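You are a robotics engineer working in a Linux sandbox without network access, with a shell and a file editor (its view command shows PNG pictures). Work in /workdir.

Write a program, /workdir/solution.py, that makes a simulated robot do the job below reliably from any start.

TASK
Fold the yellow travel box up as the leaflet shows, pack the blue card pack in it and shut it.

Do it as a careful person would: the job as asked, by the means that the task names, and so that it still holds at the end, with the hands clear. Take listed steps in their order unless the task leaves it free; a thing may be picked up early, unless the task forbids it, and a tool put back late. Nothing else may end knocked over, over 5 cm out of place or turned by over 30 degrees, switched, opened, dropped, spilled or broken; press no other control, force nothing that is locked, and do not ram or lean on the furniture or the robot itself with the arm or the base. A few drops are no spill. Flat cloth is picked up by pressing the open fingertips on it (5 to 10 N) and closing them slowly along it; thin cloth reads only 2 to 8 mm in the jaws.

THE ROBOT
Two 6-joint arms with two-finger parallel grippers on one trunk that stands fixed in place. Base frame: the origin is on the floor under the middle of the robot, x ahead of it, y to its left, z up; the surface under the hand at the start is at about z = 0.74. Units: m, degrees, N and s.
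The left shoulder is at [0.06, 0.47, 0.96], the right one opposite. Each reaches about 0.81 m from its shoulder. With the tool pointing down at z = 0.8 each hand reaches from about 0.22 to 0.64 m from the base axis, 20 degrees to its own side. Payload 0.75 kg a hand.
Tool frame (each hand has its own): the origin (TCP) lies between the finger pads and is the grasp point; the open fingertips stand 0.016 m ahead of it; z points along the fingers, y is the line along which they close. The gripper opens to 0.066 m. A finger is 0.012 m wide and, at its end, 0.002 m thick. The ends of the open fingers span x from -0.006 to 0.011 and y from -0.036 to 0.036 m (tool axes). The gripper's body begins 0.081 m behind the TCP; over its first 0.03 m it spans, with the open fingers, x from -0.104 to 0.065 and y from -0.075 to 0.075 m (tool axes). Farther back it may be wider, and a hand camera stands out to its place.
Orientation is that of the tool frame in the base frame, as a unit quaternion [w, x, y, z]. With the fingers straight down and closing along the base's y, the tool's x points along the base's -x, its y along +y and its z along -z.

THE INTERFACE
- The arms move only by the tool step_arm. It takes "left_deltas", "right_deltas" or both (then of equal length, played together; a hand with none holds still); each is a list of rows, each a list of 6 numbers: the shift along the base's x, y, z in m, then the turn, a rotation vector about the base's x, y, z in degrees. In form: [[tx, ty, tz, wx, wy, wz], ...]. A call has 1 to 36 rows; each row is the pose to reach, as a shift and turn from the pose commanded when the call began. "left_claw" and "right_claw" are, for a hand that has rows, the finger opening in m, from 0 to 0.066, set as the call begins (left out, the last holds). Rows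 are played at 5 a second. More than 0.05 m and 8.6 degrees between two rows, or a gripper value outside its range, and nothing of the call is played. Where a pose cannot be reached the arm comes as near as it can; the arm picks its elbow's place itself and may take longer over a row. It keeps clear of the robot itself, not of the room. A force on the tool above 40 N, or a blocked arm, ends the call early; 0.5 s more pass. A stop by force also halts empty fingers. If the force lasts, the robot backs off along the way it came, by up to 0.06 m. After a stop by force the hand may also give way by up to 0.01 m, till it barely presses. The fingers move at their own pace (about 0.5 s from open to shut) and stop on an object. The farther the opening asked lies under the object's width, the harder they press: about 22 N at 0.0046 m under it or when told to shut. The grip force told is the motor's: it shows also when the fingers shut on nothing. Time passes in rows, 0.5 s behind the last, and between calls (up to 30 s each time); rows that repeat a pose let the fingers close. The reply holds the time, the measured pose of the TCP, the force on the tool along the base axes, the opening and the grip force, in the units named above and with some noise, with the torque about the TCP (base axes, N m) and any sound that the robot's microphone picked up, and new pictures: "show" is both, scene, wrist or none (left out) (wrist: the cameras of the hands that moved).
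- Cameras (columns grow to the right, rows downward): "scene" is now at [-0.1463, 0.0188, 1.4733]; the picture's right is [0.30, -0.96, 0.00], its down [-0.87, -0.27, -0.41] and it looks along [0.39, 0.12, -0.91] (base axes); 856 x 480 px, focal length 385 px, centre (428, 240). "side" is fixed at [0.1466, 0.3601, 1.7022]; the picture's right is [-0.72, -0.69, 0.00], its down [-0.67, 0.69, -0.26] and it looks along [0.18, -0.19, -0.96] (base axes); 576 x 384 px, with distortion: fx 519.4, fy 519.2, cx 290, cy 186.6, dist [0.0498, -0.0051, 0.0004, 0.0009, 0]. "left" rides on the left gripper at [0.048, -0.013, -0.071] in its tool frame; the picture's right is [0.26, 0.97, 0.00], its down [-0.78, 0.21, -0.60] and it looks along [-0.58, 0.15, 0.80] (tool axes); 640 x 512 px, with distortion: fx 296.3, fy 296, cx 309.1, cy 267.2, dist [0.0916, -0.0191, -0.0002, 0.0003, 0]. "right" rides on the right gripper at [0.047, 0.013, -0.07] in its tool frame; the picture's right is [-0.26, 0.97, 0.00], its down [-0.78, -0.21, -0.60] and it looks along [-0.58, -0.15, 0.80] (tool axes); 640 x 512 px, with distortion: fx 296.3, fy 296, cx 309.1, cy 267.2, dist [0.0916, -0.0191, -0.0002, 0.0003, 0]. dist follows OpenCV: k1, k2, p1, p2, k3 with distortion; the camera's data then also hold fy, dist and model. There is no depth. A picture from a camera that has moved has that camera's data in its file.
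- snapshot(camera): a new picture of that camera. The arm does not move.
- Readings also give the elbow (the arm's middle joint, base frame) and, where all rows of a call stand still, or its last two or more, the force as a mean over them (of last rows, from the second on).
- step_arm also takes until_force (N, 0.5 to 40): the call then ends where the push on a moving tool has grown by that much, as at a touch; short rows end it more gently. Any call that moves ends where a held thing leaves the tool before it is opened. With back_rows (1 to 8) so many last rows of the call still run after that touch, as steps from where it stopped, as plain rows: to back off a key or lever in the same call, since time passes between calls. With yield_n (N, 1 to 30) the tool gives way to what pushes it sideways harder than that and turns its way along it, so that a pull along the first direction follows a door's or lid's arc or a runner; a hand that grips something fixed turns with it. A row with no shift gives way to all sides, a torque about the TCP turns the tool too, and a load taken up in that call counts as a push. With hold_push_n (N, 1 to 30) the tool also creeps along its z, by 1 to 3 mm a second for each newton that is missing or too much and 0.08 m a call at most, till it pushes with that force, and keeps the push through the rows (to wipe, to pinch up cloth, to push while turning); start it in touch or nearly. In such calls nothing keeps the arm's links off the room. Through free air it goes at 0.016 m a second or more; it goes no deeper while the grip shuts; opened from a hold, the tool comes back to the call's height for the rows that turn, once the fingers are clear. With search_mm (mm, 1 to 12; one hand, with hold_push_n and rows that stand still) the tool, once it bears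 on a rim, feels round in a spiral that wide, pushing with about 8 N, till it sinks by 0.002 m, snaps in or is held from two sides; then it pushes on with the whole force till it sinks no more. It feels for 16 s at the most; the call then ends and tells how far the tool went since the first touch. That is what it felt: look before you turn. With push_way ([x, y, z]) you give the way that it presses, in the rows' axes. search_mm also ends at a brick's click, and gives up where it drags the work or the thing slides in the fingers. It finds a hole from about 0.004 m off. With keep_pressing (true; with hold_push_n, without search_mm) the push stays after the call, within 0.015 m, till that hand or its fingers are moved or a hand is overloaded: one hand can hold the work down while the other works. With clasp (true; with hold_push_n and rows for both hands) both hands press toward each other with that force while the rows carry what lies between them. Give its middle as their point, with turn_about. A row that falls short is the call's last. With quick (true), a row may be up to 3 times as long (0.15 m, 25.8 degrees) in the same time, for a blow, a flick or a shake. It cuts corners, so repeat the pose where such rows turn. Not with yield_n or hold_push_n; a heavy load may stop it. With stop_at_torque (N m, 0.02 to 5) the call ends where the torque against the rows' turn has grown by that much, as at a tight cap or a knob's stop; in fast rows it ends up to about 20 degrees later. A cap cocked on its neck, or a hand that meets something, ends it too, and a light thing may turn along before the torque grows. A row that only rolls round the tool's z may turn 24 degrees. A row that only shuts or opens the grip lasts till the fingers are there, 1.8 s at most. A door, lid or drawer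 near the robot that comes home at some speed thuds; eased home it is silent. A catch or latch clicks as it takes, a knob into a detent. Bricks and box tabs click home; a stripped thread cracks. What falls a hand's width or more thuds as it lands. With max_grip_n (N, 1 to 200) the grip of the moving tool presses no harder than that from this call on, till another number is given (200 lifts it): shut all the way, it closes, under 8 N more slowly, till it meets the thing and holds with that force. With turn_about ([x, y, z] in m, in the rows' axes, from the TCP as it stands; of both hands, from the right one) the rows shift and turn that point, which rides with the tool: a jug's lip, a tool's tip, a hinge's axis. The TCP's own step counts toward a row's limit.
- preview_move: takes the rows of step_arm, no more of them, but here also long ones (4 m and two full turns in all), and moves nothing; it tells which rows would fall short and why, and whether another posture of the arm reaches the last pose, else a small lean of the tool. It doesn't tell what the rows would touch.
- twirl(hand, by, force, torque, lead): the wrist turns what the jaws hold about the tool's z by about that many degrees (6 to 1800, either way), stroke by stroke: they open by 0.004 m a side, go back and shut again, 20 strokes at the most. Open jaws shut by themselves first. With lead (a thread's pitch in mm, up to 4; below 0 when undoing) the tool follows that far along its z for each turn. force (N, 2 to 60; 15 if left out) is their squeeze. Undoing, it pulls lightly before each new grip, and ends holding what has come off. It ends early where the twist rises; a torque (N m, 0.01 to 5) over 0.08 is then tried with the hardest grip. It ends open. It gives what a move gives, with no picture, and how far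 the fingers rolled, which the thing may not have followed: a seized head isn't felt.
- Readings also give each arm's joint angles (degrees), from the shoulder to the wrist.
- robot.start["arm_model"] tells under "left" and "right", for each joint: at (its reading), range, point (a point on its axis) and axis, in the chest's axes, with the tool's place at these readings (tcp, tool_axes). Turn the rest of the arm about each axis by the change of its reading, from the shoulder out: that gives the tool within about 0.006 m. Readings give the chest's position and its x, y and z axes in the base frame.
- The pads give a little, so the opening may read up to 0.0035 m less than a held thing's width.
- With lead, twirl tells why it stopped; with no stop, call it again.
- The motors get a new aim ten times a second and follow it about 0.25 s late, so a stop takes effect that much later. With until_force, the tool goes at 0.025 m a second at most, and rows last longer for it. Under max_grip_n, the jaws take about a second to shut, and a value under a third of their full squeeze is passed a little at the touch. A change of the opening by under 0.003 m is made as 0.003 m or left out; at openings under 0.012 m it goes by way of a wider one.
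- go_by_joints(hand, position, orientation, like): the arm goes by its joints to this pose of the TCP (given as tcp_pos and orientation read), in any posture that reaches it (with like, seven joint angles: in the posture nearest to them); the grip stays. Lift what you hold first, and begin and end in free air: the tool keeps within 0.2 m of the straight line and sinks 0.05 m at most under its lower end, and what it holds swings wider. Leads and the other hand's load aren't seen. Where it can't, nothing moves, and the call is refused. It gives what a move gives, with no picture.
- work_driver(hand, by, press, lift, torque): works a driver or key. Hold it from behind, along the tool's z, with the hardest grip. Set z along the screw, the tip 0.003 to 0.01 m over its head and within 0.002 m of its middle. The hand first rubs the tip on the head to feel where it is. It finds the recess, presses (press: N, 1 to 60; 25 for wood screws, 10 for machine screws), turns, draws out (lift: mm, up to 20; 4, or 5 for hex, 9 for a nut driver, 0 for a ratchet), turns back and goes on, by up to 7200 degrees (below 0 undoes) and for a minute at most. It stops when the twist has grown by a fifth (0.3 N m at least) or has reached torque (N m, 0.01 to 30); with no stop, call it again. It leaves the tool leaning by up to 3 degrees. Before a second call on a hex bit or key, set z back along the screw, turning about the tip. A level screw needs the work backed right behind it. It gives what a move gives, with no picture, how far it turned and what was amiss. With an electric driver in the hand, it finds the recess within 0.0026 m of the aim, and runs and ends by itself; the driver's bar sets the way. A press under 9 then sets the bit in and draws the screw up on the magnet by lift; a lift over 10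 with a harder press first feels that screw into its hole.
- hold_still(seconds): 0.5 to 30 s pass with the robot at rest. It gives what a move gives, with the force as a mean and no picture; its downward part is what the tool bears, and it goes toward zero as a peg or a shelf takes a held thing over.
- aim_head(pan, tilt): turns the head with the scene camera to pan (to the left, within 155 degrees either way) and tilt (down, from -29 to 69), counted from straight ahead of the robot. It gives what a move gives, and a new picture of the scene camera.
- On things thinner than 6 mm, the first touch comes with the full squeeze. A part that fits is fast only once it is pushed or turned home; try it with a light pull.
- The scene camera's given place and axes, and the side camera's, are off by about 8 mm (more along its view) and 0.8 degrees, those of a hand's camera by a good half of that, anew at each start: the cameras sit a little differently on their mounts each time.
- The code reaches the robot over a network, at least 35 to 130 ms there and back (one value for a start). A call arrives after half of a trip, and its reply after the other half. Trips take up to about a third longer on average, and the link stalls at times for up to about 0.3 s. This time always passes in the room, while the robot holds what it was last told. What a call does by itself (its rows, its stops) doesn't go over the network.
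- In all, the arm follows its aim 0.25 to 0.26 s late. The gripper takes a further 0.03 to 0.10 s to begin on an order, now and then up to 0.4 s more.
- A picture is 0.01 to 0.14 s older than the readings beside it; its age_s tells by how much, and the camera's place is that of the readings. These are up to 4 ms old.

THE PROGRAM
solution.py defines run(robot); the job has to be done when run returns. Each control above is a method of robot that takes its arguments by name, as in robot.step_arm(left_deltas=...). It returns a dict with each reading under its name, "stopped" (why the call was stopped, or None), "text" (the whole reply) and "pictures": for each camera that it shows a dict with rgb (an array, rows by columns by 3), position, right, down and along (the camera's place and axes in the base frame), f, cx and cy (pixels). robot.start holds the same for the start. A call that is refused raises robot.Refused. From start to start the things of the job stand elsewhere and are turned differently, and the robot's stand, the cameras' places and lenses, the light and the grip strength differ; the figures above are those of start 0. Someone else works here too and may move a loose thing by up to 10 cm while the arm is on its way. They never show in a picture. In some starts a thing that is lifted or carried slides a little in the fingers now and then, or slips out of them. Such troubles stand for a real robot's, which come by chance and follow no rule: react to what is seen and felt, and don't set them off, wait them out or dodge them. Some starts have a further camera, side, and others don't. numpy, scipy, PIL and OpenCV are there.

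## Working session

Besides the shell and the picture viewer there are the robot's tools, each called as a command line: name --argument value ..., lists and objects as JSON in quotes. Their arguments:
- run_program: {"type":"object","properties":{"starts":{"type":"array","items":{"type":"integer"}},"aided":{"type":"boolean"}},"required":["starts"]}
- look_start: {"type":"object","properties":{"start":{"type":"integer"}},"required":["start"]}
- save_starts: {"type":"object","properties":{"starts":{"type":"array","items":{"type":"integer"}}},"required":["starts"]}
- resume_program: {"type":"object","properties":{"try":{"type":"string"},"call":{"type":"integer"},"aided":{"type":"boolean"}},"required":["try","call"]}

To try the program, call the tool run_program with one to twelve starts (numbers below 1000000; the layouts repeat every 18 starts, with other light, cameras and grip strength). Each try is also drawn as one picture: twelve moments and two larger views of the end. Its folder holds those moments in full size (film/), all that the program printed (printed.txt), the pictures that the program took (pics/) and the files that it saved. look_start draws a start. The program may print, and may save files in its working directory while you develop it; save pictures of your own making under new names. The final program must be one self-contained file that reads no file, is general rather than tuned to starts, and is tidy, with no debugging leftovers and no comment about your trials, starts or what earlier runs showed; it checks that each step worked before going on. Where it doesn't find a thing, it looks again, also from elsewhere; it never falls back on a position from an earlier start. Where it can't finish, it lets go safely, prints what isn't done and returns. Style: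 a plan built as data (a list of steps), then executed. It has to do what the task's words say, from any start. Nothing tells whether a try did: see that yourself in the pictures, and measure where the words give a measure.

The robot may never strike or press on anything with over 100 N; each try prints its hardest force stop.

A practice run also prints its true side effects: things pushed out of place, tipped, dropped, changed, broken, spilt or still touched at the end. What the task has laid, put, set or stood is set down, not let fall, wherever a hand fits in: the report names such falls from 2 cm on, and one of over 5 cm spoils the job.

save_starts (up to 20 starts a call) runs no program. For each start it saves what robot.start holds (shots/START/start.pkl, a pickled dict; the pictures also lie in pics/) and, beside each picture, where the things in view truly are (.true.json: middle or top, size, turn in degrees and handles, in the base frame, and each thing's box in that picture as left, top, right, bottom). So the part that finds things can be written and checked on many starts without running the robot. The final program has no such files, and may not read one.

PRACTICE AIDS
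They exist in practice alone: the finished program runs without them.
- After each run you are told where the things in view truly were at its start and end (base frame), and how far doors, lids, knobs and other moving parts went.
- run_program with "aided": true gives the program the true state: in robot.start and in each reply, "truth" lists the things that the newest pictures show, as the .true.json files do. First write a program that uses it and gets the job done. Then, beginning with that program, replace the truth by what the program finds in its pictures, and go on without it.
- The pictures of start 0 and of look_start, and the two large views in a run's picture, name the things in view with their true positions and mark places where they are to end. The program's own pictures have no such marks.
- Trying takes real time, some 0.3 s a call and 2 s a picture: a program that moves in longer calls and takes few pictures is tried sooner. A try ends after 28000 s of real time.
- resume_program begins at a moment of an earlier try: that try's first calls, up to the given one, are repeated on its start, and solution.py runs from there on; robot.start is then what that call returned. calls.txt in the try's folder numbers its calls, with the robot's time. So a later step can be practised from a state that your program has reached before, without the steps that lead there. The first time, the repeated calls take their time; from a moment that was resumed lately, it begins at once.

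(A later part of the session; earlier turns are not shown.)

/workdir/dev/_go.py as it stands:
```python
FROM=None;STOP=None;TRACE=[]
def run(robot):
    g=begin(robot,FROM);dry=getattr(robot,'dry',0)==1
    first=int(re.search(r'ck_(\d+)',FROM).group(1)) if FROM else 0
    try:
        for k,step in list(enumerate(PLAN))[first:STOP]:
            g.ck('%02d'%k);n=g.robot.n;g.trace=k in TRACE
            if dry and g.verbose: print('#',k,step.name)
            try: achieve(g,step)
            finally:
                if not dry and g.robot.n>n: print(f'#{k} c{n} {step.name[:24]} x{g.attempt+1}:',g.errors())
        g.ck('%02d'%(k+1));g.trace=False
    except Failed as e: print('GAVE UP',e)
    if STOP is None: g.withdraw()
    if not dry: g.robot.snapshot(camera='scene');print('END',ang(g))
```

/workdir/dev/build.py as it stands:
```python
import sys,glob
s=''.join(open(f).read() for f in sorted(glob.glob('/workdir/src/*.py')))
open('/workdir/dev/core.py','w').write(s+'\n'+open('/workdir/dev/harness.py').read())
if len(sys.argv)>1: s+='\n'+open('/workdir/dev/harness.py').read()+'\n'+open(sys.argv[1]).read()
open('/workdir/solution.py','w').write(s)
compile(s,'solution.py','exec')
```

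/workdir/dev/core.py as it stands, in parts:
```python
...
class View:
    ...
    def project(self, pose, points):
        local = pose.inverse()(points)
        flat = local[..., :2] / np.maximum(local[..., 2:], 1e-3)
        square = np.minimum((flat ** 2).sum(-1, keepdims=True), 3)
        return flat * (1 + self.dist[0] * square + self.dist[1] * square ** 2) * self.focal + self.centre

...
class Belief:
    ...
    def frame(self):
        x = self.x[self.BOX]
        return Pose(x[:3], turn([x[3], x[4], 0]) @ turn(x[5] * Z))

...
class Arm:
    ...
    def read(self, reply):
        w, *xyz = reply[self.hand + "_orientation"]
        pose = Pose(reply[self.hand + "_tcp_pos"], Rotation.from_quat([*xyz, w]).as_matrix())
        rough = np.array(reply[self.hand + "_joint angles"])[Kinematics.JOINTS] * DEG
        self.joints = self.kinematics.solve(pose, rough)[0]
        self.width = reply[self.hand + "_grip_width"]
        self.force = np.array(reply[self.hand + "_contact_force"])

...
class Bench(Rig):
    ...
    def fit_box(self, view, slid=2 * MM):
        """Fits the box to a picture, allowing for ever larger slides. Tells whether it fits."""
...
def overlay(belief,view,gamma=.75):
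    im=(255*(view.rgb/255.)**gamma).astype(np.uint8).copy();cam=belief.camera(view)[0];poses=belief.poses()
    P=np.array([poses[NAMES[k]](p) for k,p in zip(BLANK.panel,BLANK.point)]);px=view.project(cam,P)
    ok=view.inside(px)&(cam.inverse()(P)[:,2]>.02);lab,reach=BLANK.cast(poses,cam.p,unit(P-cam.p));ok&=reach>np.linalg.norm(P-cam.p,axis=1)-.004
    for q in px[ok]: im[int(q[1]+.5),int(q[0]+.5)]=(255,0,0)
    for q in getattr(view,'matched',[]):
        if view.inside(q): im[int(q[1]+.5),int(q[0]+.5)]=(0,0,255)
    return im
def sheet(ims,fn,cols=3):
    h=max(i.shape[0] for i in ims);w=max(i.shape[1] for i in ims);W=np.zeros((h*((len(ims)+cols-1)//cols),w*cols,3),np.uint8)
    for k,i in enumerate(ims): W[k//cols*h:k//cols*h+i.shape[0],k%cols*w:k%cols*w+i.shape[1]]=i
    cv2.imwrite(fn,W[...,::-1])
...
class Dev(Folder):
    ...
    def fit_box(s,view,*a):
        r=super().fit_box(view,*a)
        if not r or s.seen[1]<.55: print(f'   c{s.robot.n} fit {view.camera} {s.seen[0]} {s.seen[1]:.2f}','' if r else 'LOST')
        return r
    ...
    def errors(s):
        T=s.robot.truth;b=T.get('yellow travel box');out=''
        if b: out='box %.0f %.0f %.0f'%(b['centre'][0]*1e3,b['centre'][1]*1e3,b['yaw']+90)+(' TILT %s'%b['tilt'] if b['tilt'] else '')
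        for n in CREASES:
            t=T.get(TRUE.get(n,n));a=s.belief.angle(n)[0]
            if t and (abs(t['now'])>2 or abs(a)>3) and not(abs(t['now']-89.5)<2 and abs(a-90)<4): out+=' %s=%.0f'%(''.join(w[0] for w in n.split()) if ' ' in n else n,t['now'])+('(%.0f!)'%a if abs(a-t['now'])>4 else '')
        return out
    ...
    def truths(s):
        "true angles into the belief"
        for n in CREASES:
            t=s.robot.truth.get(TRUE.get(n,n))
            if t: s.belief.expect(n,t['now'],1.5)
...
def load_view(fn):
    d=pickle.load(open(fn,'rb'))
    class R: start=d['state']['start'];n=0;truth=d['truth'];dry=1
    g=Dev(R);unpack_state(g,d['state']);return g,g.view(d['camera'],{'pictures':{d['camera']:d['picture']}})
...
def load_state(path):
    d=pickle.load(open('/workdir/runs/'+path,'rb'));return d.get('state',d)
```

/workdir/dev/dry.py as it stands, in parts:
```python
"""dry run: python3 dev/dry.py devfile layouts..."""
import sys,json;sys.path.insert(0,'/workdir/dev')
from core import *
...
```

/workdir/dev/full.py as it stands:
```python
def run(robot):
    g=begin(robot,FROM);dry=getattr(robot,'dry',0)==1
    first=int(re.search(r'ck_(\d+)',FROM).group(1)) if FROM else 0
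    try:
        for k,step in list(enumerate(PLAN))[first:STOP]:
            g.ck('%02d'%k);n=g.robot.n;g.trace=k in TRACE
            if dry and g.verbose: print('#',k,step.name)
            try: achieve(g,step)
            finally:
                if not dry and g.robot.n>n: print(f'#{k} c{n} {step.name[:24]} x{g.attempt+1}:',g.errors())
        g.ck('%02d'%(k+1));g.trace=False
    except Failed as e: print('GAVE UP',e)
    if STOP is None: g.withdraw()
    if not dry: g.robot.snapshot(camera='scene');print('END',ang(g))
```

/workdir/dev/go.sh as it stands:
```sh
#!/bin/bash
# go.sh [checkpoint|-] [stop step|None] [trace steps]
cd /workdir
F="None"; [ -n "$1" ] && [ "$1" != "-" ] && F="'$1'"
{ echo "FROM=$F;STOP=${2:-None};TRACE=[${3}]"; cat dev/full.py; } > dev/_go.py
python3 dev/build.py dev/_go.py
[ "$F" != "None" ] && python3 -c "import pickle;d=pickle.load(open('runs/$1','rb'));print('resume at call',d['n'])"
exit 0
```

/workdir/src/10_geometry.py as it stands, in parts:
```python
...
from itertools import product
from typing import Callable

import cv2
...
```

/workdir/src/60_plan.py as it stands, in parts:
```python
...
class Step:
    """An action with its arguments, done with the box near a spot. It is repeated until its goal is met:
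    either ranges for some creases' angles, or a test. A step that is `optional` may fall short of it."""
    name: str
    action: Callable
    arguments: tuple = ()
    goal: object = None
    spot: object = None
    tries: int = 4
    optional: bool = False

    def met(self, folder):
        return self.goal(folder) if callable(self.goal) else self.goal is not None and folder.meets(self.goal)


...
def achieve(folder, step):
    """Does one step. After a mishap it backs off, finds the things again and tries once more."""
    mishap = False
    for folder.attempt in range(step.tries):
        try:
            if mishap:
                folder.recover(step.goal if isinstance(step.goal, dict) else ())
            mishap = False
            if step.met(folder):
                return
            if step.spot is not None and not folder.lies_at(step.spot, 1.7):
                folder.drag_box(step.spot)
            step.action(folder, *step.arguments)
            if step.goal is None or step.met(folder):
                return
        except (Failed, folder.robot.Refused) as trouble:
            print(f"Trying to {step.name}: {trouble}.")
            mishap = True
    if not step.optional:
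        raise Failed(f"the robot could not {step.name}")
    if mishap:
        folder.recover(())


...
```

```bash
cd /workdir && python3 - <<'EOF'
import re
s=open('src/60_plan.py').read()
s=re.sub(r'Folder\.(survey|clear_pack|drag_box|calibrate|scoop|raise_flap|sweep_round|twist|roll_wall|seat_wall|load_pack|squeeze_wing|tuck_in)\b',r'"\1"',s)
s=s.replace("step.action(folder, *step.arguments)","getattr(folder, step.action)(*step.arguments)").replace("action: Callable","action: str")
open('src/60_plan.py','w').write(s)
s=open('src/10_geometry.py').read().replace("from typing import Callable\n","");open('src/10_geometry.py','w').write(s)
EOF
dev/go.sh; time V=1 python3 dev/dry.py dev/_go.py 10 2>&1 | cut -c1-150
```

```text
== layout 10
# 0 find the blank, the pack and the leaflet
  chose left clear 25 cost 0.0 ease 50 tip [428. 218. 891.] lean 10 to 100 cube 160
  chose right clear 25 cost 2.0 ease 32 tip [428.  18. 891.] lean 30 to -100 cube -163
# 1 slide the pack out of the way
# 2 square the blank up
  chose left clear 25 cost 0.0 ease 23 tip [  0. 150.   1.] lean 0 to -180 cube 135
  chose right clear 25 cost 1.8 ease 15 tip [   0. -150.    1.] lean 23 to -160 cube -133
# 3 match the hands to their cameras
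# 4 tip a wing up as a handle
  chose left clear 25 cost 0.0 ease 18 [1]
  chose right clear 25 cost 3.9 ease 15 tip [155. -50.   1.] lean 32 to -135 cube -135 
# 5 raise the back wall
  chose left clear 22 cost 0.0 ease 24 [1]
  chose right clear 19 cost 3.5 ease 17 tip [-20.   0.   1.] lean 23 to -160 cube -89 
# 6 slide the box out
  chose left clear 25 cost 2.6 ease 4 tip [  0. 150.   1.] lean 32 to 160 cube 131
  chose right clear 25 cost 1.2 ease 17 tip [   0. -150.    1.] lean 15 to -135 cube -135
# 7 raise the back wall clear of the leaflet
# 8 slide the box out
# 9 raise the front wall
  chose left clear 25 cost 4.0 ease 29 [-1]
  chose right clear 15 cost 14.1 ease 19 tip [  5. -40.   1.] lean 45 to -90 cube -0 
# 10 crease the front wall
  chose left clear 25 cost 4.0 ease 29 [-1]
  chose right clear 15 cost 8.0 ease 21 tip [ 35. -65.   1.] lean 45 to -90 cube -145 
# 11 crease the back wall
  chose left clear 25 cost 2.4 ease 17 (0, 0, 12)
  chose right clear 25 cost 12.6 ease 22 tip [   0. -160.    1.] lean 32 to -90 cube -180 
# 12 fold the left front ear in
  chose left clear 11 cost 0.0 ease 22 (0, 0, 0)
  chose right clear 17 cost 4.0 ease 17 tip [  0. -25.   1.] lean 15 to -160 cube -1 
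# 13 fold the left back ear in
  chose left clear 8 cost 1.8 ease 20 (0, 6, 0)
  chose right clear 17 cost -1.0 ease 17 tip [  0. -25.   1.] lean 15 to -160 cube -1 stays
# 14 fold the right front ear in
  chose right clear 11 cost 0.0 ease 17 (0, 0, 0)
  chose left clear 17 cost 4.0 ease 26 tip [ 0. 25.  1.] lean 15 to 160 cube 1 
# 15 fold the right back ear in
  chose right clear 8 cost 1.8 ease 17 (0, 6, 0)
  chose left clear 17 cost -1.0 ease 26 tip [ 0. 25.  1.] lean 15 to 160 cube 1 stays
# 16 set the front wall upright
# 17 lean the lid back
  chose left clear 25 cost 0.0 ease 25 along [-0.57 -0.82  0.  ] x [ 0.82 -0.57  0.  ]
  chose right clear 15 cost 4.1 ease 18 tip [ -5. -25.   1.] lean 15 to -160 cube -1 
# 18 raise the right outer wall
  chose right clear 24 cost 4.0 ease 22 [-1]
  chose left clear 19 cost 2.6 ease 28 tip [ 0. 40.  1.] lean 15 to 160 cube 1 
# 19 fold the right inner wall over the ears
  chose left clear 7 cost 3.6 ease 23 tip [-20.  40.   1.] lean 15 to 115 cube -91 
# 20 click the right wall's tabs home
  chose right clear 22 cost 2.6 ease 23 tip [ -5. -87.  48.] lean 15 to -160 cube 91
# 21 set the front wall upright
# 22 lean the lid back
  chose right clear 25 cost 1.0 ease 9 along [-0.42  0.91  0.  ] x [-0.91 -0.42  0.  ]
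  chose left clear 15 cost 4.1 ease 26 tip [-5. 25.  1.] lean 15 to 160 cube 1 
# 23 raise the left outer wall
  chose left clear 24 cost 4.0 ease 23 [1]
  chose right clear 22 cost 2.7 ease 19 tip [  0. -20.   1.] lean 15 to -135 cube -1 
# 24 fold the left inner wall over the ears
  chose right clear 7 cost 4.4 ease 23 tip [-20. -30.   1.] lean 23 to -90 cube 90 
# 25 click the left wall's tabs home
  chose left clear 25 cost 2.6 ease 27 tip [-5. 87. 48.] lean 15 to 160 cube -91
# 26 put the pack in the box
  chose right clear 16 cost 1.6 ease 8 tip [-12.   0.   6.] lean 8 to 180 cube -0
# 27 draw the box nearer
  chose left clear 25 cost 2.7 ease 18 tip [-10.  87.  48.] lean 23 to 160 cube -133
  chose right clear 25 cost 1.8 ease 25 tip [-10. -87.  48.] lean 23 to -160 cube -133
# 28 crease the tuck flap
  chose right clear 25 cost 0.0 ease 25 along [-0.47  0.88  0.  ] x [ 0.88  0.47 -0.  ]
  chose left clear 16 cost 3.4 ease 27 tip [-20.  45.   1.] lean 0 to -180 cube 90 
# 29 bend the right wing in
  chose right clear 25 cost 0.0 ease 18 along [-0.67  0.74  0.  ] x [-0.74 -0.67  0.  ]
  chose left clear 15 cost 4.3 ease 28 tip [-20.  45.   1.] lean 0 to -180 cube -90 
# 30 bend the left wing in
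  chose left clear 25 cost 0.0 ease 17 along [-0.67 -0.74  0.  ] x [-0.74  0.67  0.  ]
  chose right clear 16 cost 4.3 ease 19 tip [-20. -45.   1.] lean 0 to -180 cube -0 
# 31 crease the left wing
  chose left clear 25 cost 0.0 ease 28 (15, 1)
  chose right clear 17 cost -0.7 ease 19 tip [-20. -45.   1.] lean 0 to -180 cube -0 stays
# 32 crease the right wing
  chose right clear 25 cost 0.0 ease 25 (15, 1)
  chose left clear 16 cost 3.4 ease 27 tip [-20.  45.   1.] lean 0 to -180 cube 90 
# 33 lower the lid with the wings inside
  chose right clear 23 cost 0.0 ease 15 along [-0.31  0.95  0.  ] x [ 0.95  0.31 -0.  ]
# 34 tuck the flap in and shut the lid
  chose right clear 25 cost 0.0 ease 23 (1, 10)
  chose left clear 18 cost 0.0 ease 11 tip [60. 10. 36.] lean 45 to 50 cube 154
   calls 326 robot time 984 cpu 98
real	1m38.153s
user	1m38.275s
sys	0m0.048s
```

```bash
cd /workdir && dev/go.sh - 12 && cp dev/_go.py /tmp/go12.py && (python3 dev/dry.py /tmp/go12.py 0 1 2 3 4 5 6 7 8 > /tmp/d0.txt 2>&1 & python3 dev/dry.py /tmp/go12.py 9 11 12 13 14 15 16 17 > /tmp/d1.txt 2>&1; wait); cat /tmp/d0.txt /tmp/d1.txt | cut -c1-170
```

```text
== layout 0
Trying to raise the back wall: the right hand has no room to work.
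   FAILED  ['run', 'achieve', 'recover']
   calls 38 robot time 94 cpu 5
== layout 1
   calls 89 robot time 253 cpu 19
== layout 2
Trying to square the blank up: the right hand has no room to work.
   FAILED  ['run', 'achieve', 'recover']
   calls 12 robot time 27 cpu 8
== layout 3
   calls 89 robot time 256 cpu 18
== layout 4
   calls 89 robot time 252 cpu 17
== layout 5
Trying to raise the back wall: the right hand has no room to work.
   FAILED  ['run', 'achieve', 'recover']
   calls 38 robot time 91 cpu 4
== layout 6
   calls 89 robot time 259 cpu 18
== layout 7
   WARN call 40 plate right 4
   WARN call 41 plate right 8
   WARN call 49 plate right 11
Trying to crease the back wall: the left hand has no room to work.
   FAILED  ['run', 'achieve', 'recover']
   calls 80 robot time 220 cpu 15
== layout 8
   calls 89 robot time 258 cpu 18
== layout 9
   calls 89 robot time 252 cpu 20
== layout 11
   calls 89 robot time 257 cpu 27
== layout 12
   calls 89 robot time 255 cpu 19
== layout 13
   calls 89 robot time 252 cpu 16
== layout 14
   calls 89 robot time 258 cpu 18
== layout 15
   calls 89 robot time 253 cpu 17
== layout 16
   calls 89 robot time 252 cpu 17
== layout 17
   calls 89 robot time 260 cpu 18
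```

```bash
cd /workdir && dev/go.sh
```

```text
(no output)
```

run_program --starts '[1,13,8]' --aided true

```text
start 1: the program ran to its end; ended at 305 s after 128 calls; force stops 0; side effects: none; picture: runs/057_start1/film.png
truly, at the start (base frame, m): yellow travel box middle [0.344, 0.161, 0.741], turned -84.0 degrees; blue card pack middle [0.366, -0.159, 0.752], turned -93.0 degrees; yellow travel box inside top [0.348, 0.162, 0.742], turned -84.0 degrees; yellow travel box left back ear middle [0.41, 0.281, 0.741], turned to 0.0 degrees (shut 90.0, open 0.0); yellow travel box left wall top middle [0.329, 0.301, 0.741], turned to 0.0 degrees (shut 90.0, open 0.0); yellow travel box left inner wall middle [0.327, 0.326, 0.741], turned to 0.0 degrees (shut 90.0, open 0.0); yellow travel box left outer wall middle [0.332, 0.275, 0.741], turned to -0.0 degrees (shut 90.0, open 0.0); yellow travel box left lid wing middle [0.493, 0.277, 0.741], turned to 0.0 degrees (shut 90.0, open 0.0); yellow travel box right inner wall middle [0.361, -0.003, 0.741], turned to 0.0 degrees (shut 90.0, open 0.0); yellow travel box right wall top middle [0.358, 0.022, 0.741], turned to 0.0 degrees (shut 90.0, open 0.0); yellow travel box left front ear middle [0.255, 0.265, 0.741], turned to -0.0 degrees (shut 90.0, open 0.0); yellow travel box back wall middle [0.423, 0.17, 0.741], turned to -0.0 degrees (shut 90.0, open 0.0); yellow travel box right outer wall middle [0.355, 0.048, 0.741], turned to 0.0 degrees (shut 90.0, open 0.0); yellow travel box right front ear middle [0.278, 0.041, 0.741], turned to -0.0 degrees (shut 90.0, open 0.0); yellow travel box lid middle [0.501, 0.178, 0.741], turned to -0.0 degrees (shut 90.0, open 0.0); yellow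 travel box right back ear middle [0.433, 0.057, 0.741], turned to 0.0 degrees (shut 90.0, open 0.0)
truly, at the end (base frame, m): yellow travel box middle [0.367, 0.374, 0.741], turned 3.0 degrees; blue card pack middle [0.426, -0.289, 0.752], turned -93.0 degrees; yellow travel box inside top [0.367, 0.378, 0.742], turned 3.0 degrees; yellow travel box left lid wing middle [0.263, 0.5, 0.815], turned to 25.3 degrees (shut 90.0, open 0.0); yellow travel box lid middle [0.361, 0.507, 0.808], turned to -0.6 degrees (shut 90.0, open 0.0); yellow travel box left outer wall middle [0.253, 0.369, 0.741], turned to 0.3 degrees (shut 90.0, open 0.0); yellow travel box left back ear middle [0.251, 0.441, 0.756], turned to 0.1 degrees (shut 90.0, open 0.0); yellow travel box left front ear middle [0.258, 0.292, 0.746], turned to -0.6 degrees (shut 90.0, open 0.0); yellow travel box back wall middle [0.364, 0.448, 0.757], turned to 41.4 degrees (shut 90.0, open 0.0); yellow travel box left wall top middle [0.227, 0.368, 0.741], turned to 0.7 degrees (shut 90.0, open 0.0); yellow travel box front wall middle [0.371, 0.296, 0.747], turned to 14.7 degrees (shut 90.0, open 0.0); yellow travel box tuck flap middle [0.358, 0.564, 0.857], turned to 0.7 degrees (shut 90.0, open 0.0); yellow travel box left inner wall middle [0.201, 0.367, 0.742], turned to 0.7 degrees (shut 90.0, open 0.0); yellow travel box right lid wing middle [0.46, 0.513, 0.81], turned to 0.7 degrees (shut 90.0, open 0.0); yellow travel box right outer wall middle [0.481, 0.38, 0.741], turned to 0.5 degrees (shut 90.0, open 0.0); yellow travel box right back ear middle [0.476, 0.452, 0.755], turned to -0.1 degrees (shut 90.0, open 0.0)
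truly, parts that move: yellow travel box left back ear turns from 90 (shut) to 0 (open) degrees: 0 at the start, 0 to 0.4 on the way, 0.1 at the end; yellow travel box left wall top turns from 90 (shut) to 0 (open) degrees: 0 at the start, -0.2 to 1 on the way, 0.7 at the end; yellow travel box left inner wall turns from 90 (shut) to 0 (open) degrees: 0 at the start, 0 to 1 on the way, 0.7 at the end; yellow travel box left outer wall turns from 90 (shut) to 0 (open) degrees: -0 at the start, -0 to 2.7 on the way, 0.3 at the end; yellow travel box left lid wing turns from 90 (shut) to 0 (open) degrees: 0 at the start, -0.1 to 50.5 on the way, 25.3 at the end; yellow travel box right inner wall turns from 90 (shut) to 0 (open) degrees: 0 at the start, -0.3 to 0.2 on the way, -0.3 at the end; yellow travel box right wall top turns from 90 (shut) to 0 (open) degrees: 0 at the start, -1.2 to 0 on the way, -1.2 at the end; yellow travel box left front ear turns from 90 (shut) to 0 (open) degrees: -0 at the start, -1.2 to 1.2 on the way, -0.6 at the end
   c3 pack scene False [ 363. -160.] [0.366, -0.159, 0.752]
#0 c0 find the blank, the pack x1: box 344 161 6
   c14 pack right False [ 430. -285.] [0.426, -0.289, 0.752]
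#1 c9 slide the pack out of th x1: box 344 161 6
   c17 fit left 32 0.43 
#2 c14 square the blank up x1: box 334 71 1
#3 c22 match the hands to their x1: box 334 71 1
   c44 fit left 52 0.50 
   c44 left wing: exp 15 got -1 true -0 (calls 0 left lead 12)
   c51 fit left 50 0.54 
   c55 fit left 44 0.43 
   c55 left wing: exp 15 got 1 true 1 (calls 0 left lead 10)
   c66 left wing: exp 15 got 14 true 20 (calls 0 left lead 27)
#4 c30 tip a wing up as a handl x3: box 339 76 -1 lw=20(14!)
   c77 back: exp 51 got 26 true 26 (calls 0 left lead 188)
   c85 back: exp 51 got 48 true 46 (calls 0 left lead 153)
#5 c66 raise the back wall x2: box 340 77 -1 back=46 lw=26(15!)
#6 c85 slide the box out x1: box 393 32 -1 back=42(47!) lw=26(14!)
   c109 front: exp 30 got 36 true 36 (calls 0 left lead 73)
#9 c93 raise the front wall x1: box 396 35 -2 front=36 back=42(47!)
   c111 fit right 11 0.10 LOST
Trying to crease the front wall: the box is not where it was.
   c118 fit scene 39 0.07 LOST
   c119 fit scene 74 0.21 LOST
   c120 fit scene 100 0.28 LOST
   c121 fit scene 61 0.22 LOST
Trying to crease the front wall: the box is not to be seen.
   c121 fit scene 61 0.22 LOST
   c122 fit scene 47 0.23 LOST
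   c123 fit scene 52 0.27 LOST
   c124 fit scene 74 0.28 LOST
Trying to crease the front wall: the box is not to be seen.
   c124 fit scene 72 0.27 LOST
   c125 fit scene 154 0.40 LOST
   c127 front: exp 36 got 18 true 15 (calls 1 scene lead 16)
Trying to crease the front wall: the left hand has no room to work.
#10 c109 crease the front wall x4: box 367 374 93 front=15 back=41(46!) lw=25(15!)
GAVE UP the robot could not crease the front wall
END box [0.367, 0.374, 0.741] 93 t0 back=41 front=15 lfe=-1 li=1 lt=1 lw=25 lid=-1 ro=0 rw=1 tf=1

start 13: the program ran to its end; ended at 861 s after 295 calls; force stops 0; side effects: none; picture: runs/057_start13/film.png
truly, at the start (base frame, m): yellow travel box middle [0.368, 0.112, 0.741], turned -109.0 degrees; blue card pack middle [0.396, -0.156, 0.752], turned -81.0 degrees; yellow travel box inside top [0.371, 0.111, 0.742], turned -109.0 degrees; yellow travel box left outer wall middle [0.405, 0.22, 0.741], turned to -0.0 degrees (shut 90.0, open 0.0); yellow travel box left front ear middle [0.331, 0.244, 0.741], turned to -0.0 degrees (shut 90.0, open 0.0); yellow travel box left wall top middle [0.414, 0.245, 0.741], turned to 0.0 degrees (shut 90.0, open 0.0); yellow travel box left inner wall middle [0.422, 0.269, 0.741], turned to 0.0 degrees (shut 90.0, open 0.0); yellow travel box front wall middle [0.293, 0.138, 0.741], turned to 0.0 degrees (shut 90.0, open 0.0); yellow travel box left back ear middle [0.478, 0.193, 0.741], turned to 0.0 degrees (shut 90.0, open 0.0); yellow travel box back wall middle [0.443, 0.086, 0.741], turned to -0.0 degrees (shut 90.0, open 0.0); yellow travel box left lid wing middle [0.552, 0.154, 0.741], turned to 0.0 degrees (shut 90.0, open 0.0); yellow travel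 box right front ear middle [0.257, 0.032, 0.741], turned to -0.0 degrees (shut 90.0, open 0.0); yellow travel box right outer wall middle [0.33, 0.004, 0.741], turned to 0.0 degrees (shut 90.0, open 0.0); yellow travel box right inner wall middle [0.313, -0.044, 0.741], turned to 0.0 degrees (shut 90.0, open 0.0); yellow travel box lid middle [0.517, 0.06, 0.741], turned to -0.0 degrees (shut 90.0, open 0.0); yellow travel box right wall top middle [0.321, -0.02, 0.741], turned to 0.0 degrees (shut 90.0, open 0.0)
truly, at the end (base frame, m): yellow travel box middle [0.375, 0.042, 0.741], turned -108.0 degrees; blue card pack middle [0.428, -0.286, 0.752], turned -81.0 degrees; yellow travel box inside top [0.378, 0.04, 0.742], turned -108.0 degrees; yellow travel box left inner wall middle [0.425, 0.199, 0.742], turned to 0.6 degrees (shut 90.0, open 0.0); yellow travel box left front ear middle [0.365, 0.139, 0.769], turned to 87.6 degrees (shut 90.0, open 0.0); yellow travel box left wall top middle [0.417, 0.175, 0.741], turned to 0.6 degrees (shut 90.0, open 0.0); yellow travel box right lid wing middle [0.42, -0.078, 0.843], turned to 0.4 degrees (shut 90.0, open 0.0); yellow travel box left outer wall middle [0.41, 0.151, 0.741], turned to 0.2 degrees (shut 90.0, open 0.0); yellow travel box left lid wing middle [0.477, 0.113, 0.844], turned to 14.3 degrees (shut 90.0, open 0.0); yellow travel box right wall top middle [0.336, -0.078, 0.77], turned to 135.2 degrees (shut 90.0, open 0.0); yellow travel box left back ear middle [0.437, 0.113, 0.768], turned to 94.4 degrees (shut 90.0, open 0.0); yellow travel box right outer wall middle [0.341, -0.063, 0.755], turned to 37.5 degrees (shut 90.0, open 0.0); yellow travel box front wall middle [0.315, 0.061, 0.763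], turned to 73.2 degrees (shut 90.0, open 0.0); yellow travel box right inner wall middle [0.343, -0.058, 0.756], turned to 44.3 degrees (shut 90.0, open 0.0); yellow travel box right back ear middle [0.385, -0.049, 0.768], turned to 102.9 degrees (shut 90.0, open 0.0); yellow travel box right front ear middle [0.311, -0.027, 0.769], turned to 98.0 degrees (shut 90.0, open 0.0)
truly, parts that move: yellow travel box left outer wall turns from 90 (shut) to 0 (open) degrees: -0 at the start, -0.2 to 2.4 on the way, 0.2 at the end; yellow travel box left front ear turns from 90 (shut) to 0 (open) degrees: -0 at the start, -12.6 to 152.3 on the way, 87.6 at the end; yellow travel box left wall top turns from 90 (shut) to 0 (open) degrees: 0 at the start, -0.3 to 0.9 on the way, 0.6 at the end; yellow travel box left inner wall turns from 90 (shut) to 0 (open) degrees: 0 at the start, 0 to 0.9 on the way, 0.6 at the end; yellow travel box front wall turns from 90 (shut) to 0 (open) degrees: 0 at the start, 0 to 143.6 on the way, 73.2 at the end; yellow travel box left back ear turns from 90 (shut) to 0 (open) degrees: 0 at the start, -21.7 to 159.1 on the way, 94.4 at the end; yellow travel box back wall turns from 90 (shut) to 0 (open) degrees: -0 at the start, -0.1 to 91.8 on the way, 77.2 at the end; yellow travel box left lid wing turns from 90 (shut) to 0 (open) degrees: 0 at the start, 0 to 45 on the way, 14.3 at the end
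 left back ear in: the left hand has no room to work.
   c135 left back ear: exp -3 got -2 true -9 (calls 1 left lead 9) WRONG
   c149 left back ear: exp 94 got 103 true 95 (calls 3 left lead 16) WRONG
#13 c123 fold the left back ear i x4: box 403 33 -1 front=79 back=84(90!) lid=7(-0!) lfe=91 lbe=95(103!) lw=15(20!)
   c160 right front ear: exp 89 got 92 true 93 (calls 0 right lead 12)
#14 c149 fold the right front ear x1: box 404 34 -1 front=79 back=84(90!) lid=7(-0!) lfe=91 lbe=95(103!) rfe=93 rbe=-9(0!)
   c161 fit right 66 0.50 
   c169 right back ear: exp 89 got 99 true 90 (calls 3 right lead 14) WRONG
#15 c160 fold the right back ear  x1: box 404 34 -1 front=79 back=84(90!) lid=7(-0!) lfe=91 lbe=95(103!) lw=15(20!) rfe=93 rbe=90(99!)
   c179 front: exp 88 got 85 true 85 (calls 0 left lead 11)
   c185 front: exp 91 got 87 true 85 (calls 0 left lead 14)
#16 c169 set the front wall uprig x2: box 410 34 -3 front=85 back=84(90!) lbe=95(101!) lw=15(20!) rfe=93 rbe=90(99!)
   c198 lid: exp -9 got -8 true -2 (calls 0 left lead 12)
#17 c185 lean the lid back x1: box 410 35 -3 front=85 lid=-2(-8!) lbe=95 lw=14(19!) rfe=93 rbe=90(99!)
   c217 right outer: exp 34 got 35 true 33 (calls 0 right lead 74)
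#18 c198 raise the right outer wa x1: box 413 37 -2 front=85 back=87(92!) lid=-2(-7!) lbe=95 rfe=93 rbe=90(99!) ro=33
   c239 fit right 51 0.27 LOST
   c239 fit right 42 0.24 LOST
   c242 fit right 66 0.33 LOST
   c242 fit right 67 0.34 LOST
   c243 fit right 70 0.29 LOST
   c243 right outer: exp 90 got 48 true 51 (calls 4 right lead 133)
   c247 fit right 58 0.35 LOST
Trying to fold the right inner wall over the ears: the box is not where it was.
   c253 fit right 0 0.00 
   c256 fit right 173 0.48 
   c256 right outer: exp 46 got 47 true 50 (calls 4 right lead 84)
   c256 fit right 188 0.52 
   c256 fit right 185 0.53 
   c258 fit right 210 0.53 
   c259 right top: exp 90 got 96 true 57 (calls 3 right lead 5) WRONG
   c281 fit right 54 0.50 
   c281 fit right 73 0.48 
   c281 right outer: exp 90 got 30 true 37 (calls 0 right lead 14) WRONG
Trying to fold the right inner wall over the ears: the right hand cannot reach [ 0.3  -0.11  0.81].
#19 c217 fold the right inner wal x4: box 378 41 -18 front=73(86!) back=78(84!) lid=-1 lbe=94(98!) lw=14 rfe=98(90!) rbe=103(90!) rt=135(89!) ri=44(90!)
GAVE UP the robot could not fold the right inner wall over the ears
END box [0.375, 0.042, 0.741] -18 t0 front=73 lbe=94 lfe=88 li=1 lt=1 lw=14 rbe=103 rfe=98 ri=44 ro=38 rt=135

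start 8: the program crashed; ended at 924 s after 310 calls; force stops 0; side effects: none; picture: runs/057_start8/film.png
truly, at the start (base frame, m): yellow travel box middle [0.328, 0.211, 0.741], turned -54.0 degrees; blue card pack middle [0.323, -0.13, 0.752], turned -105.0 degrees; yellow travel box inside top [0.331, 0.213, 0.742], turned -54.0 degrees; yellow travel box right front ear middle [0.332, 0.074, 0.741], turned to -0.0 degrees (shut 90.0, open 0.0); yellow travel box right wall top middle [0.411, 0.098, 0.741], turned to 0.0 degrees (shut 90.0, open 0.0); yellow travel box right inner wall middle [0.426, 0.078, 0.741], turned to 0.0 degrees (shut 90.0, open 0.0); yellow travel box right outer wall middle [0.396, 0.119, 0.741], turned to 0.0 degrees (shut 90.0, open 0.0); yellow travel box front wall middle [0.264, 0.164, 0.741], turned to 0.0 degrees (shut 90.0, open 0.0); yellow travel box left back ear middle [0.324, 0.348, 0.741], turned to 0.0 degrees (shut 90.0, open 0.0); yellow travel box left outer wall middle [0.26, 0.303, 0.741], turned to -0.0 degrees (shut 90.0, open 0.0); yellow travel box left wall top middle [0.245, 0.324, 0.741], turned to 0.0 degrees (shut 90.0, open 0.0); yellow travel box left inner wall middle [0.23, 0.345, 0.741], turned to 0.0 degrees (shut 90.0, open 0.0); yellow travel box back wall middle [0.392, 0.258, 0.741], turned to -0.0 degrees (shut 90.0, open 0.0); yellow travel box left lid wing middle [0.399, 0.386, 0.741], turned to 0.0 degrees (shut 90.0, open 0.0); yellow travel box right back ear middle [0.458, 0.167, 0.741], turned to 0.0 degrees (shut 90.0, open 0.0); yellow travel box left front ear middle [0.199, 0.256, 0.741], turned to -0.0 degrees (shut 90.0, open 0.0)
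truly, at the end (base frame, m): yellow travel box middle [0.387, 0.046, 0.741], turned -112.0 degrees; blue card pack middle [0.423, -0.286, 0.752], turned -105.0 degrees; yellow travel box inside top [0.391, 0.045, 0.742], turned -112.0 degrees; yellow travel box left front ear middle [0.385, 0.143, 0.768], turned to 90.1 degrees (shut 90.0, open 0.0); yellow travel box left back ear middle [0.455, 0.116, 0.768], turned to 85.9 degrees (shut 90.0, open 0.0); yellow travel box left outer wall middle [0.429, 0.153, 0.741], turned to 0.6 degrees (shut 90.0, open 0.0); yellow travel box front wall middle [0.33, 0.069, 0.764], turned to 76.3 degrees (shut 90.0, open 0.0); yellow travel box right wall top middle [0.34, -0.07, 0.771], turned to 133.5 degrees (shut 90.0, open 0.0); yellow travel box left lid wing middle [0.494, 0.11, 0.844], turned to 17.0 degrees (shut 90.0, open 0.0); yellow travel box left wall top middle [0.439, 0.177, 0.742], turned to -0.0 degrees (shut 90.0, open 0.0); yellow travel box right outer wall middle [0.346, -0.055, 0.756], turned to 38.6 degrees (shut 90.0, open 0.0); yellow travel box back wall middle [0.444, 0.024, 0.764], turned to 77.3 degrees (shut 90.0, open 0.0); yellow travel box right inner wall middle [0.348, -0.051, 0.757], turned to 46.3 degrees (shut 90.0, open 0.0); yellow travel box lid middle [0.461, 0.017, 0.84], turned to -1.5 degrees (shut 90.0, open 0.0); yellow travel box left inner wall middle [0.449, 0.2, 0.742], turned to 0.0 degrees (shut 90.0, open 0.0); yellow travel box right front ear middle [0.32, -0.017, 0.768], turned to 101.9 degrees (shut 90.0, open 0.0)
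truly, parts that move: yellow travel box right front ear turns from 90 (shut) to 0 (open) degrees: -0 at the start, -22.7 to 171 on the way, 101.9 at the end; yellow travel box right wall top turns from 90 (shut) to 0 (open) degrees: 0 at the start, -1 to 134.4 on the way, 133.5 at the end; yellow travel box right inner wall turns from 90 (shut) to 0 (open) degrees: 0 at the start, -19.9 to 109.5 on the way, 46.3 at the end; yellow travel box right outer wall turns from 90 (shut) to 0 (open) degrees: 0 at the start, -0.1 to 90.6 on the way, 38.6 at the end; yellow travel box front wall turns from 90 (shut) to 0 (open) degrees: 0 at the start, 0 to 146.8 on the way, 76.3 at the end; yellow travel box left back ear turns from 90 (shut) to 0 (open) degrees: 0 at the start, -22.7 to 145.9 on the way, 85.9 at the end; yellow travel box left outer wall turns from 90 (shut) to 0 (open) degrees: -0 at the start, -0.1 to 0.7 on the way, 0.6 at the end; yellow travel box left wall top turns from 90 (shut) to 0 (open) degrees: 0 at the start, -0.3 to 0.6 on the way, -0 at the end
 got 88 true 88 (calls 0 left lead 30)
#16 c191 set the front wall uprig x1: box 412 44 -7 back=84(89!) lbe=86 lw=20 rfe=93 rbe=91(98!)
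   c214 lid: exp -9 got -7 true -2 (calls 0 left lead 12)
#17 c201 lean the lid back x1: box 412 44 -6 lid=-2(-7!) lbe=86 lw=17 rfe=93 rbe=91(98!)
   c233 right outer: exp 34 got 35 true 33 (calls 0 right lead 81)
#18 c214 raise the right outer wa x1: box 414 45 -6 lid=-2(-6!) lbe=86 rfe=93 rbe=91(97!) ro=33
  KEY 247 stopped in row 3 (right hand) the held thing left the tool; the commanded pose is now the measured one
   c247 STOPPED stopped in row 3 (right hand): the held thing left the tool; the commanded pose is now the measured one
   c256 fit right 54 0.29 LOST
   c256 fit right 55 0.27 LOST
   c257 right outer: exp 90 got 36 true 51 (calls 1 scene lead 14) WRONG
   c264 fit right 17 0.21 LOST
Trying to fold the right inner wall over the ears: the box is not where it was.
   c270 fit right 0 0.00 
   c271 right outer: exp 39 got 45 true 51 (calls 2 scene lead 9)
   c272 fit right 0 0.00 
   c275 fit right 164 0.53 
   c275 right top: exp 90 got 38 true 58 (calls 4 right lead 14) WRONG
   c297 fit right 50 0.30 LOST
   c297 fit right 65 0.50 
   c298 fit scene 88 0.45 
   c300 fit right 70 0.38 LOST
   c301 fit right 157 0.46 
   c301 right outer: exp 90 got 29 true 38 (calls 4 right lead 46) WRONG
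Trying to fold the right inner wall over the ears: the right hand cannot reach [ 0.3  -0.12  0.8 ].
#19 c233 fold the right inner wal x4: box 389 46 -22 front=76(86!) back=78 lid=-1 lbe=86 lw=17 rfe=102(90!) rbe=103(90!) rt=134(91!) ri=46(91!)
GAVE UP the robot could not fold the right inner wall over the ears
Traceback (most recent call last):
  File "solution.py", line 2105, in run
    if STOP is None: g.withdraw()
                     ~~~~~~~~~~^^
  File "solution.py", line 1197, in withdraw
    self.move({hand: [drawn_back(self.aim(hand), 0.06)]}, speed=0.05)
    ~~~~~~~~~^^^^^^^^^^^^^^^^^^^^^^^^^^^^^^^^^^^^^^^^^^^^^^^^^^^^^^^^
  File "solution.py", line 1997, in move
    super().move(paths,*a,**k)
    ~~~~~~~~~~~~^^^^^^^^^^^^^^
  File "solution.py", line 877, in move
    raise Failed(f"the {hand} hand cannot reach {leg[k + 1].p.round(3)}")
<run_path>.Failed: the right hand cannot reach [ 0.26 -0.17  0.82]
```

```bash
cd /workdir; sed -n 100,114p runs/057_start1/calls.txt | cut -c1-200; cat runs/057_start13/printed.txt | cut -c1-170 | head -42; echo; cat runs/057_start8/printed.txt | cut -c1-170 | head -48
```

```text
100 238.8 s step_arm
101 240.2 s step_arm
102 241.8 s step_arm
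103 243.3 s step_arm
104 245.7 s step_arm
105 247.6 s step_arm
106 249.0 s step_arm
107 251.6 s hold_still
108 253.1 s step_arm
109 254.1 s step_arm
110 262.5 s step_arm
111 269.6 s step_arm
112 271.1 s step_arm
113 273.1 s step_arm
114 274.3 s step_arm
   c3 pack scene False [ 406. -149.] [0.396, -0.156, 0.752]
#0 c0 find the blank, the pack x1: box 368 112 -19
   c14 pack right False [ 430. -288.] [0.428, -0.286, 0.752]
#1 c9 slide the pack out of th x1: box 368 112 -19
   c17 fit left 29 0.42 
   c19 fit right 30 0.43 
   c22 fit left 48 0.51 
   c22 fit right 34 0.37 LOST
Trying to square the blank up: the box is not where it was.
#2 c14 square the blank up x2: box 336 65 -1
#3 c26 match the hands to their x1: box 336 65 -1
   c44 fit left 42 0.54 
   c48 left wing: exp 15 got 16 true 18 (calls 0 left lead 21)
#4 c34 tip a wing up as a handl x1: box 337 66 -2 lw=18
   c59 back: exp 51 got 44 true 43 (calls 0 left lead 220)
#5 c48 raise the back wall x1: box 338 67 -1 back=43 lw=24(20!)
#6 c59 slide the box out x1: box 391 35 -1 back=40(44!) lw=24
   c83 front: exp 30 got 35 true 35 (calls 0 left lead 67)
#9 c67 raise the front wall x1: box 395 37 -2 front=35 back=40
   c94 front: exp 87 got 85 true 85 (calls 0 left lead 36)
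#10 c83 crease the front wall x1: box 409 44 -9 front=85 back=40
   c110 back: exp 90 got 93 true 90 (calls 0 left lead 18)
#11 c94 crease the back wall x1: box 402 34 -1 front=75(85!) lid=8(-0!) lbe=-9(0!) lw=15(21!) rbe=-9(0!)
   c115 fit left 14 0.41 
   c120 fit left 51 0.45 
   c123 left front ear: exp 89 got 96 true 91 (calls 3 left lead 23)
#12 c110 fold the left front ear  x1: box 403 36 -1 front=79 back=90(96!) lid=8(-0!) lfe=91(96!) lbe=-9(0!) lw=15(20!) rbe=-9(0!)
Trying to fold the left back ear in: the left hand has no room to work.
   c129 left back ear: exp 0 got -4 true -9 (calls 1 left lead 9)
Trying to fold the left back ear in: the left hand has no room to work.
   c132 left back ear: exp -5 got -2 true -9 (calls 1 left lead 9) WRONG
Trying to fold the left back ear in: the left hand has no room to work.
   c135 left back ear: exp -3 got -2 true -9 (calls 1 left lead 9) WRONG
   c149 left back ear: exp 94 got 103 true 95 (calls 3 left lead 16) WRONG
#13 c123 fold the left back ear i x4: box 403 33 -1 front=79 back=84(90!) lid=7(-0!) lfe=91 lbe=95(103!) lw=15(20!)
   c160 right front ear: exp 89 got 92 true 93 (calls 0 right lead 12)
#14 c149 fold the right front ear x1: box 404 34 -1 front=79 back=84(90!) lid=7(-0!) lfe=91 lbe=95(103!) rfe=93 rbe=-9(0!)
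   c161 fit right 66 0.50 
   c169 right back ear: exp 89 got 99 true 90 (calls 3 right lead 14) WRONG
#15 c160 fold the right back ear  x1: box 404 34 -1 front=79 back=84(90!) lid=7(-0!) lfe=91 lbe=95(103!) lw=15(20!) rfe=93 rbe=90(99!)
   c179 front: exp 88 got 85 true 85 (calls 0 left lead 11)
   c185 front: exp 91 got 87 true 85 (calls 0 left lead 14)

   c3 pack scene False [ 341. -121.] [0.323, -0.13, 0.752]
#0 c0 find the blank, the pack x1: box 328 211 36
   c14 pack right False [ 429. -289.] [0.423, -0.286, 0.752]
#1 c9 slide the pack out of th x1: box 328 211 36
#2 c14 square the blank up x1: box 335 69 5
#3 c22 match the hands to their x1: box 335 69 5
   c44 left wing: exp 15 got 7 true -0 (calls 0 left lead 11)
   c51 fit left 55 0.49 
   c55 left wing: exp 15 got -3 true 1 (calls 0 left lead 10)
   c66 left wing: exp 15 got 15 true 19 (calls 0 left lead 28)
#4 c30 tip a wing up as a handl x3: box 338 71 3 lw=19(15!)
   c77 fit left 25 0.13 LOST
   c77 back: exp 51 got 8 true 9 (calls 0 left lead 177)
   c85 fit left 27 0.14 LOST
   c85 back: exp 51 got 15 true 16 (calls 0 left lead 167)
   c93 back: exp 51 got 25 true 25 (calls 0 left lead 186)
   c94 fit left 78 0.53 
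   c101 fit left 110 0.54 
   c101 back: exp 51 got 46 true 45 (calls 0 left lead 158)
#5 c66 raise the back wall x4: box 340 73 3 back=45 lw=28(20!)
#6 c101 slide the box out x1: box 391 35 1 back=41(46!) lw=27(21!)
   c125 front: exp 30 got 35 true 35 (calls 0 left lead 61)
#9 c109 raise the front wall x1: box 395 37 0 front=35 back=41(46!)
   c136 front: exp 87 got 88 true 88 (calls 0 left lead 28)
#10 c125 crease the front wall x1: box 406 43 -6 back=41 lfe=-10(-0!) rfe=-10(0!)
   c148 back: exp 90 got 97 true 91 (calls 1 scene lead 167)
#11 c136 crease the back wall x1: box 406 44 -5 front=78(87!) back=91(97!) lid=7(-0!) lbe=-10(0!) lw=20 rfe=-10(0!) rbe=-10(-0!)
   c152 fit left 81 0.46 
   c160 left front ear: exp 89 got 93 true 91 (calls 3 left lead 19)
#12 c148 fold the left front ear  x1: box 406 45 -5 front=79(86!) back=91(97!) lid=7(-0!) lw=20 rfe=-10(0!) rbe=-10(-0!)
   c162 fit left 109 0.43 
   c170 fit left 127 0.51 
   c171 left back ear: exp 89 got 88 true 87 (calls 4 left lead 23)
#13 c160 fold the left back ear i x1: box 406 45 -5 front=79 back=84(89!) lid=7(-0!) lbe=87 lw=20 rfe=-10(0!) rbe=-10(-0!)
   c182 right front ear: exp 89 got 90 true 93 (calls 0 right lead 10)
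#14 c171 fold the right front ear x1: box 408 46 -5 front=79 back=84(89!) lid=6(-0!) lbe=87 rfe=93 rbe=-10(-0!)
   c183 fit right 57 0.53 
   c191 right back ear: exp 89 got 98 true 92 (calls 3 right lead 17)
#15 c182 fold the right back ear  x1: box 408 46 -5 front=79 back=84(90!) lid=6(-0!) lbe=86 lw=20 rfe=93 rbe=92(98!)
   c201 front: exp 88 got 88 true 88 (calls 0 left lead 30)
#16 c191 set the front wall uprig x1: box 412 44 -7 back=84(89!) lbe=86 lw=20 rfe=93 rbe=91(98!)
   c214 lid: exp -9 got -7 true -2 (calls 0 left lead 12)
#17 c201 lean the lid back x1: box 412 44 -6 lid=-2(-7!) lbe=86 lw=17 rfe=93 rbe=91(98!)
   c233 right outer: exp 34 got 35 true 33 (calls 0 right lead 81)
#18 c214 raise the right outer wa x1: box 414 45 -6 lid=-2(-6!) lbe=86 rfe=93 rbe=91(97!) ro=33
  KEY 247 stopped in row 3 (right hand) the held thing left the tool; the commanded pose is now the measured one
   c247 STOPPED stopped in row 3 (right hand): the held thing left the tool; the commanded pose is now the measured one
   c256 fit right 54 0.29 LOST
```

```bash
cd /workdir && ls runs/057_start1/film runs/057_start1/views | tr '\n' ' '; cat > dev/vw.py <<'EOF'
"""vw.py out.png cols viewfiles... : belief overlay (as before the fit; F=1 after)"""
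import sys;sys.path.insert(0,'/workdir/dev')
from core import *
ims=[]
for fn in sys.argv[3:]:
    fn=glob.glob('/workdir/runs/'+fn.replace(':','/views/')+'*')[0]
    g,v=load_view(fn)
    if os.environ.get('T'): g.truths()
    if os.environ.get('F'): g.fit_box(v)
    im=overlay(g.belief,v) if not os.environ.get('RAW') else (255*(v.rgb/255.)**.7).astype(np.uint8)
    if v.camera=='scene':
        c=v.project(v.stated,g.belief.frame()([0.02,0,.05])).astype(int);x0=np.clip(c[0]-120,0,im.shape[1]-240);y0=np.clip(c[1]-96,0,im.shape[0]-192);im=cv2.resize(im[y0:y0+192,x0:x0+240],(640,512),interpolation=cv2.INTER_CUBIC)
    else: im=im[::-1,::-1].copy()
    s=float(os.environ.get('S',1));im=cv2.resize(im,None,fx=s,fy=s,interpolation=cv2.INTER_AREA)
    cv2.putText(im,fn.split('/')[3][4:]+' '+os.path.basename(fn)[:-4],(5,16),0,.5,(255,255,255),1);ims.append(im)
    print(os.path.basename(fn),g.errors(),'seen',getattr(g,'seen',None))
sheet(ims,sys.argv[1],int(sys.argv[2]))
EOF
S=.75 python3 dev/vw.py /tmp/a.png 3 057_start1:109 057_start1:111 057_start1:118
```

```text
runs/057_start1/film: 00_0s.png 01_17s.png 02_38s.png 03_66s.png 04_94s.png 05_121s.png 06_153s.png 07_193s.png 08_262s.png 09_286s.png 10_296s.png 11_305s.png  runs/057_start1/views: 003_scene.pkl 004_left.pkl 006_right.pkl 008_scene.pkl 009_scene.pkl 010_right.pkl 014_right.pkl 017_left.pkl 019_right.pkl 022_left.pkl 022_right.pkl 024_left.pkl 025_left.pkl 026_left.pkl 028_right.pkl 029_right.pkl 030_right.pkl 032_right.pkl 034_left.pkl 040_left.pkl 044_left.pkl 045_left.pkl 051_left.pkl 055_left.pkl 056_left.pkl 062_left.pkl 066_left.pkl 068_right.pkl 070_left.pkl 077_left.pkl 078_left.pkl 085_left.pkl 089_left.pkl 090_right.pkl 093_left.pkl 093_right.pkl 095_right.pkl 098_left.pkl 104_left.pkl 109_left.pkl 111_right.pkl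 118_scene.pkl 119_scene.pkl 120_scene.pkl 121_scene.pkl 122_scene.pkl 123_scene.pkl 124_scene.pkl 125_scene.pkl 126_scene.pkl 127_left.pkl 127_scene.pkl 109_left.pkl box 396 35 -2 front=36(30!) back=42(47!) seen (np.int64(139), np.float64(0.8128654970760234))
111_right.pkl box 392 28 21 TILT 12 front=23(36!) back=38(47!) seen (np.int64(206), np.float64(0.8408163265306122))
118_scene.pkl box 367 389 89 TILT 48 front=7(36!) back=38(47!) lw=26(14!) seen (np.int64(11), np.float64(0.09734513274336283))
```

View /tmp/a.png

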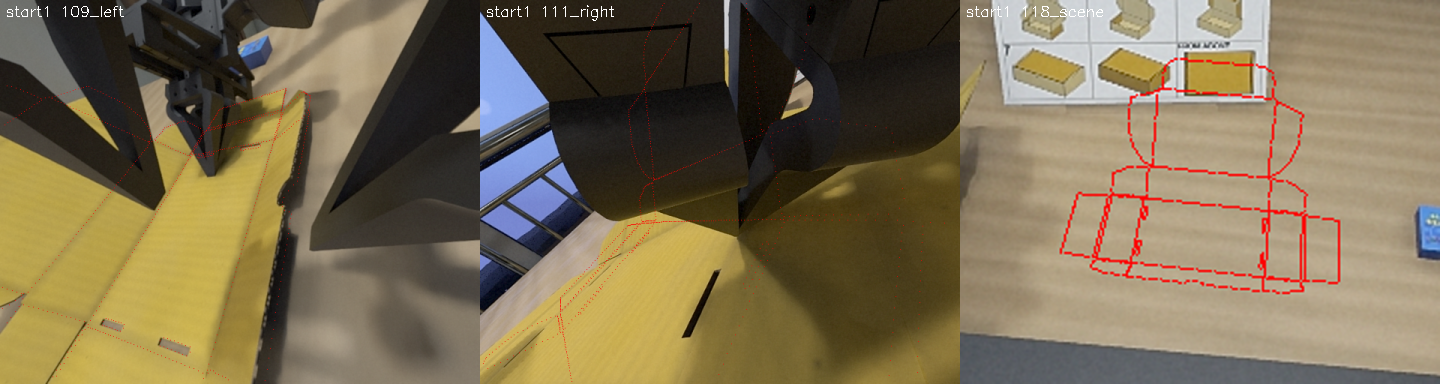

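```bash
cd /workdir && dev/go.sh 057_start1/ck_10.pkl 11 && CK=1 V=1 python3 dev/dry.py dev/_go.py 1; dev/go.sh 057_start1/ck_09.pkl 10 && CK=1 V=1 python3 dev/dry.py dev/_go.py 1
```

```text
resume at call 109
== layout 1
# 10 crease the front wall
  chose left clear 25 cost 4.0 ease 29 [-1]
  chose right clear 16 cost 8.0 ease 21 tip [ 35. -65.   1.] lean 45 to -90 cube -145 
   calls 10 robot time 39 cpu 5
resume at call 93
== layout 1
# 9 raise the front wall
  chose left clear 23 cost 4.0 ease 29 [-1]
  chose right clear 15 cost 14.1 ease 19 tip [  5. -40.   1.] lean 45 to -90 cube -0 
   calls 14 robot time 31 cpu 5
```

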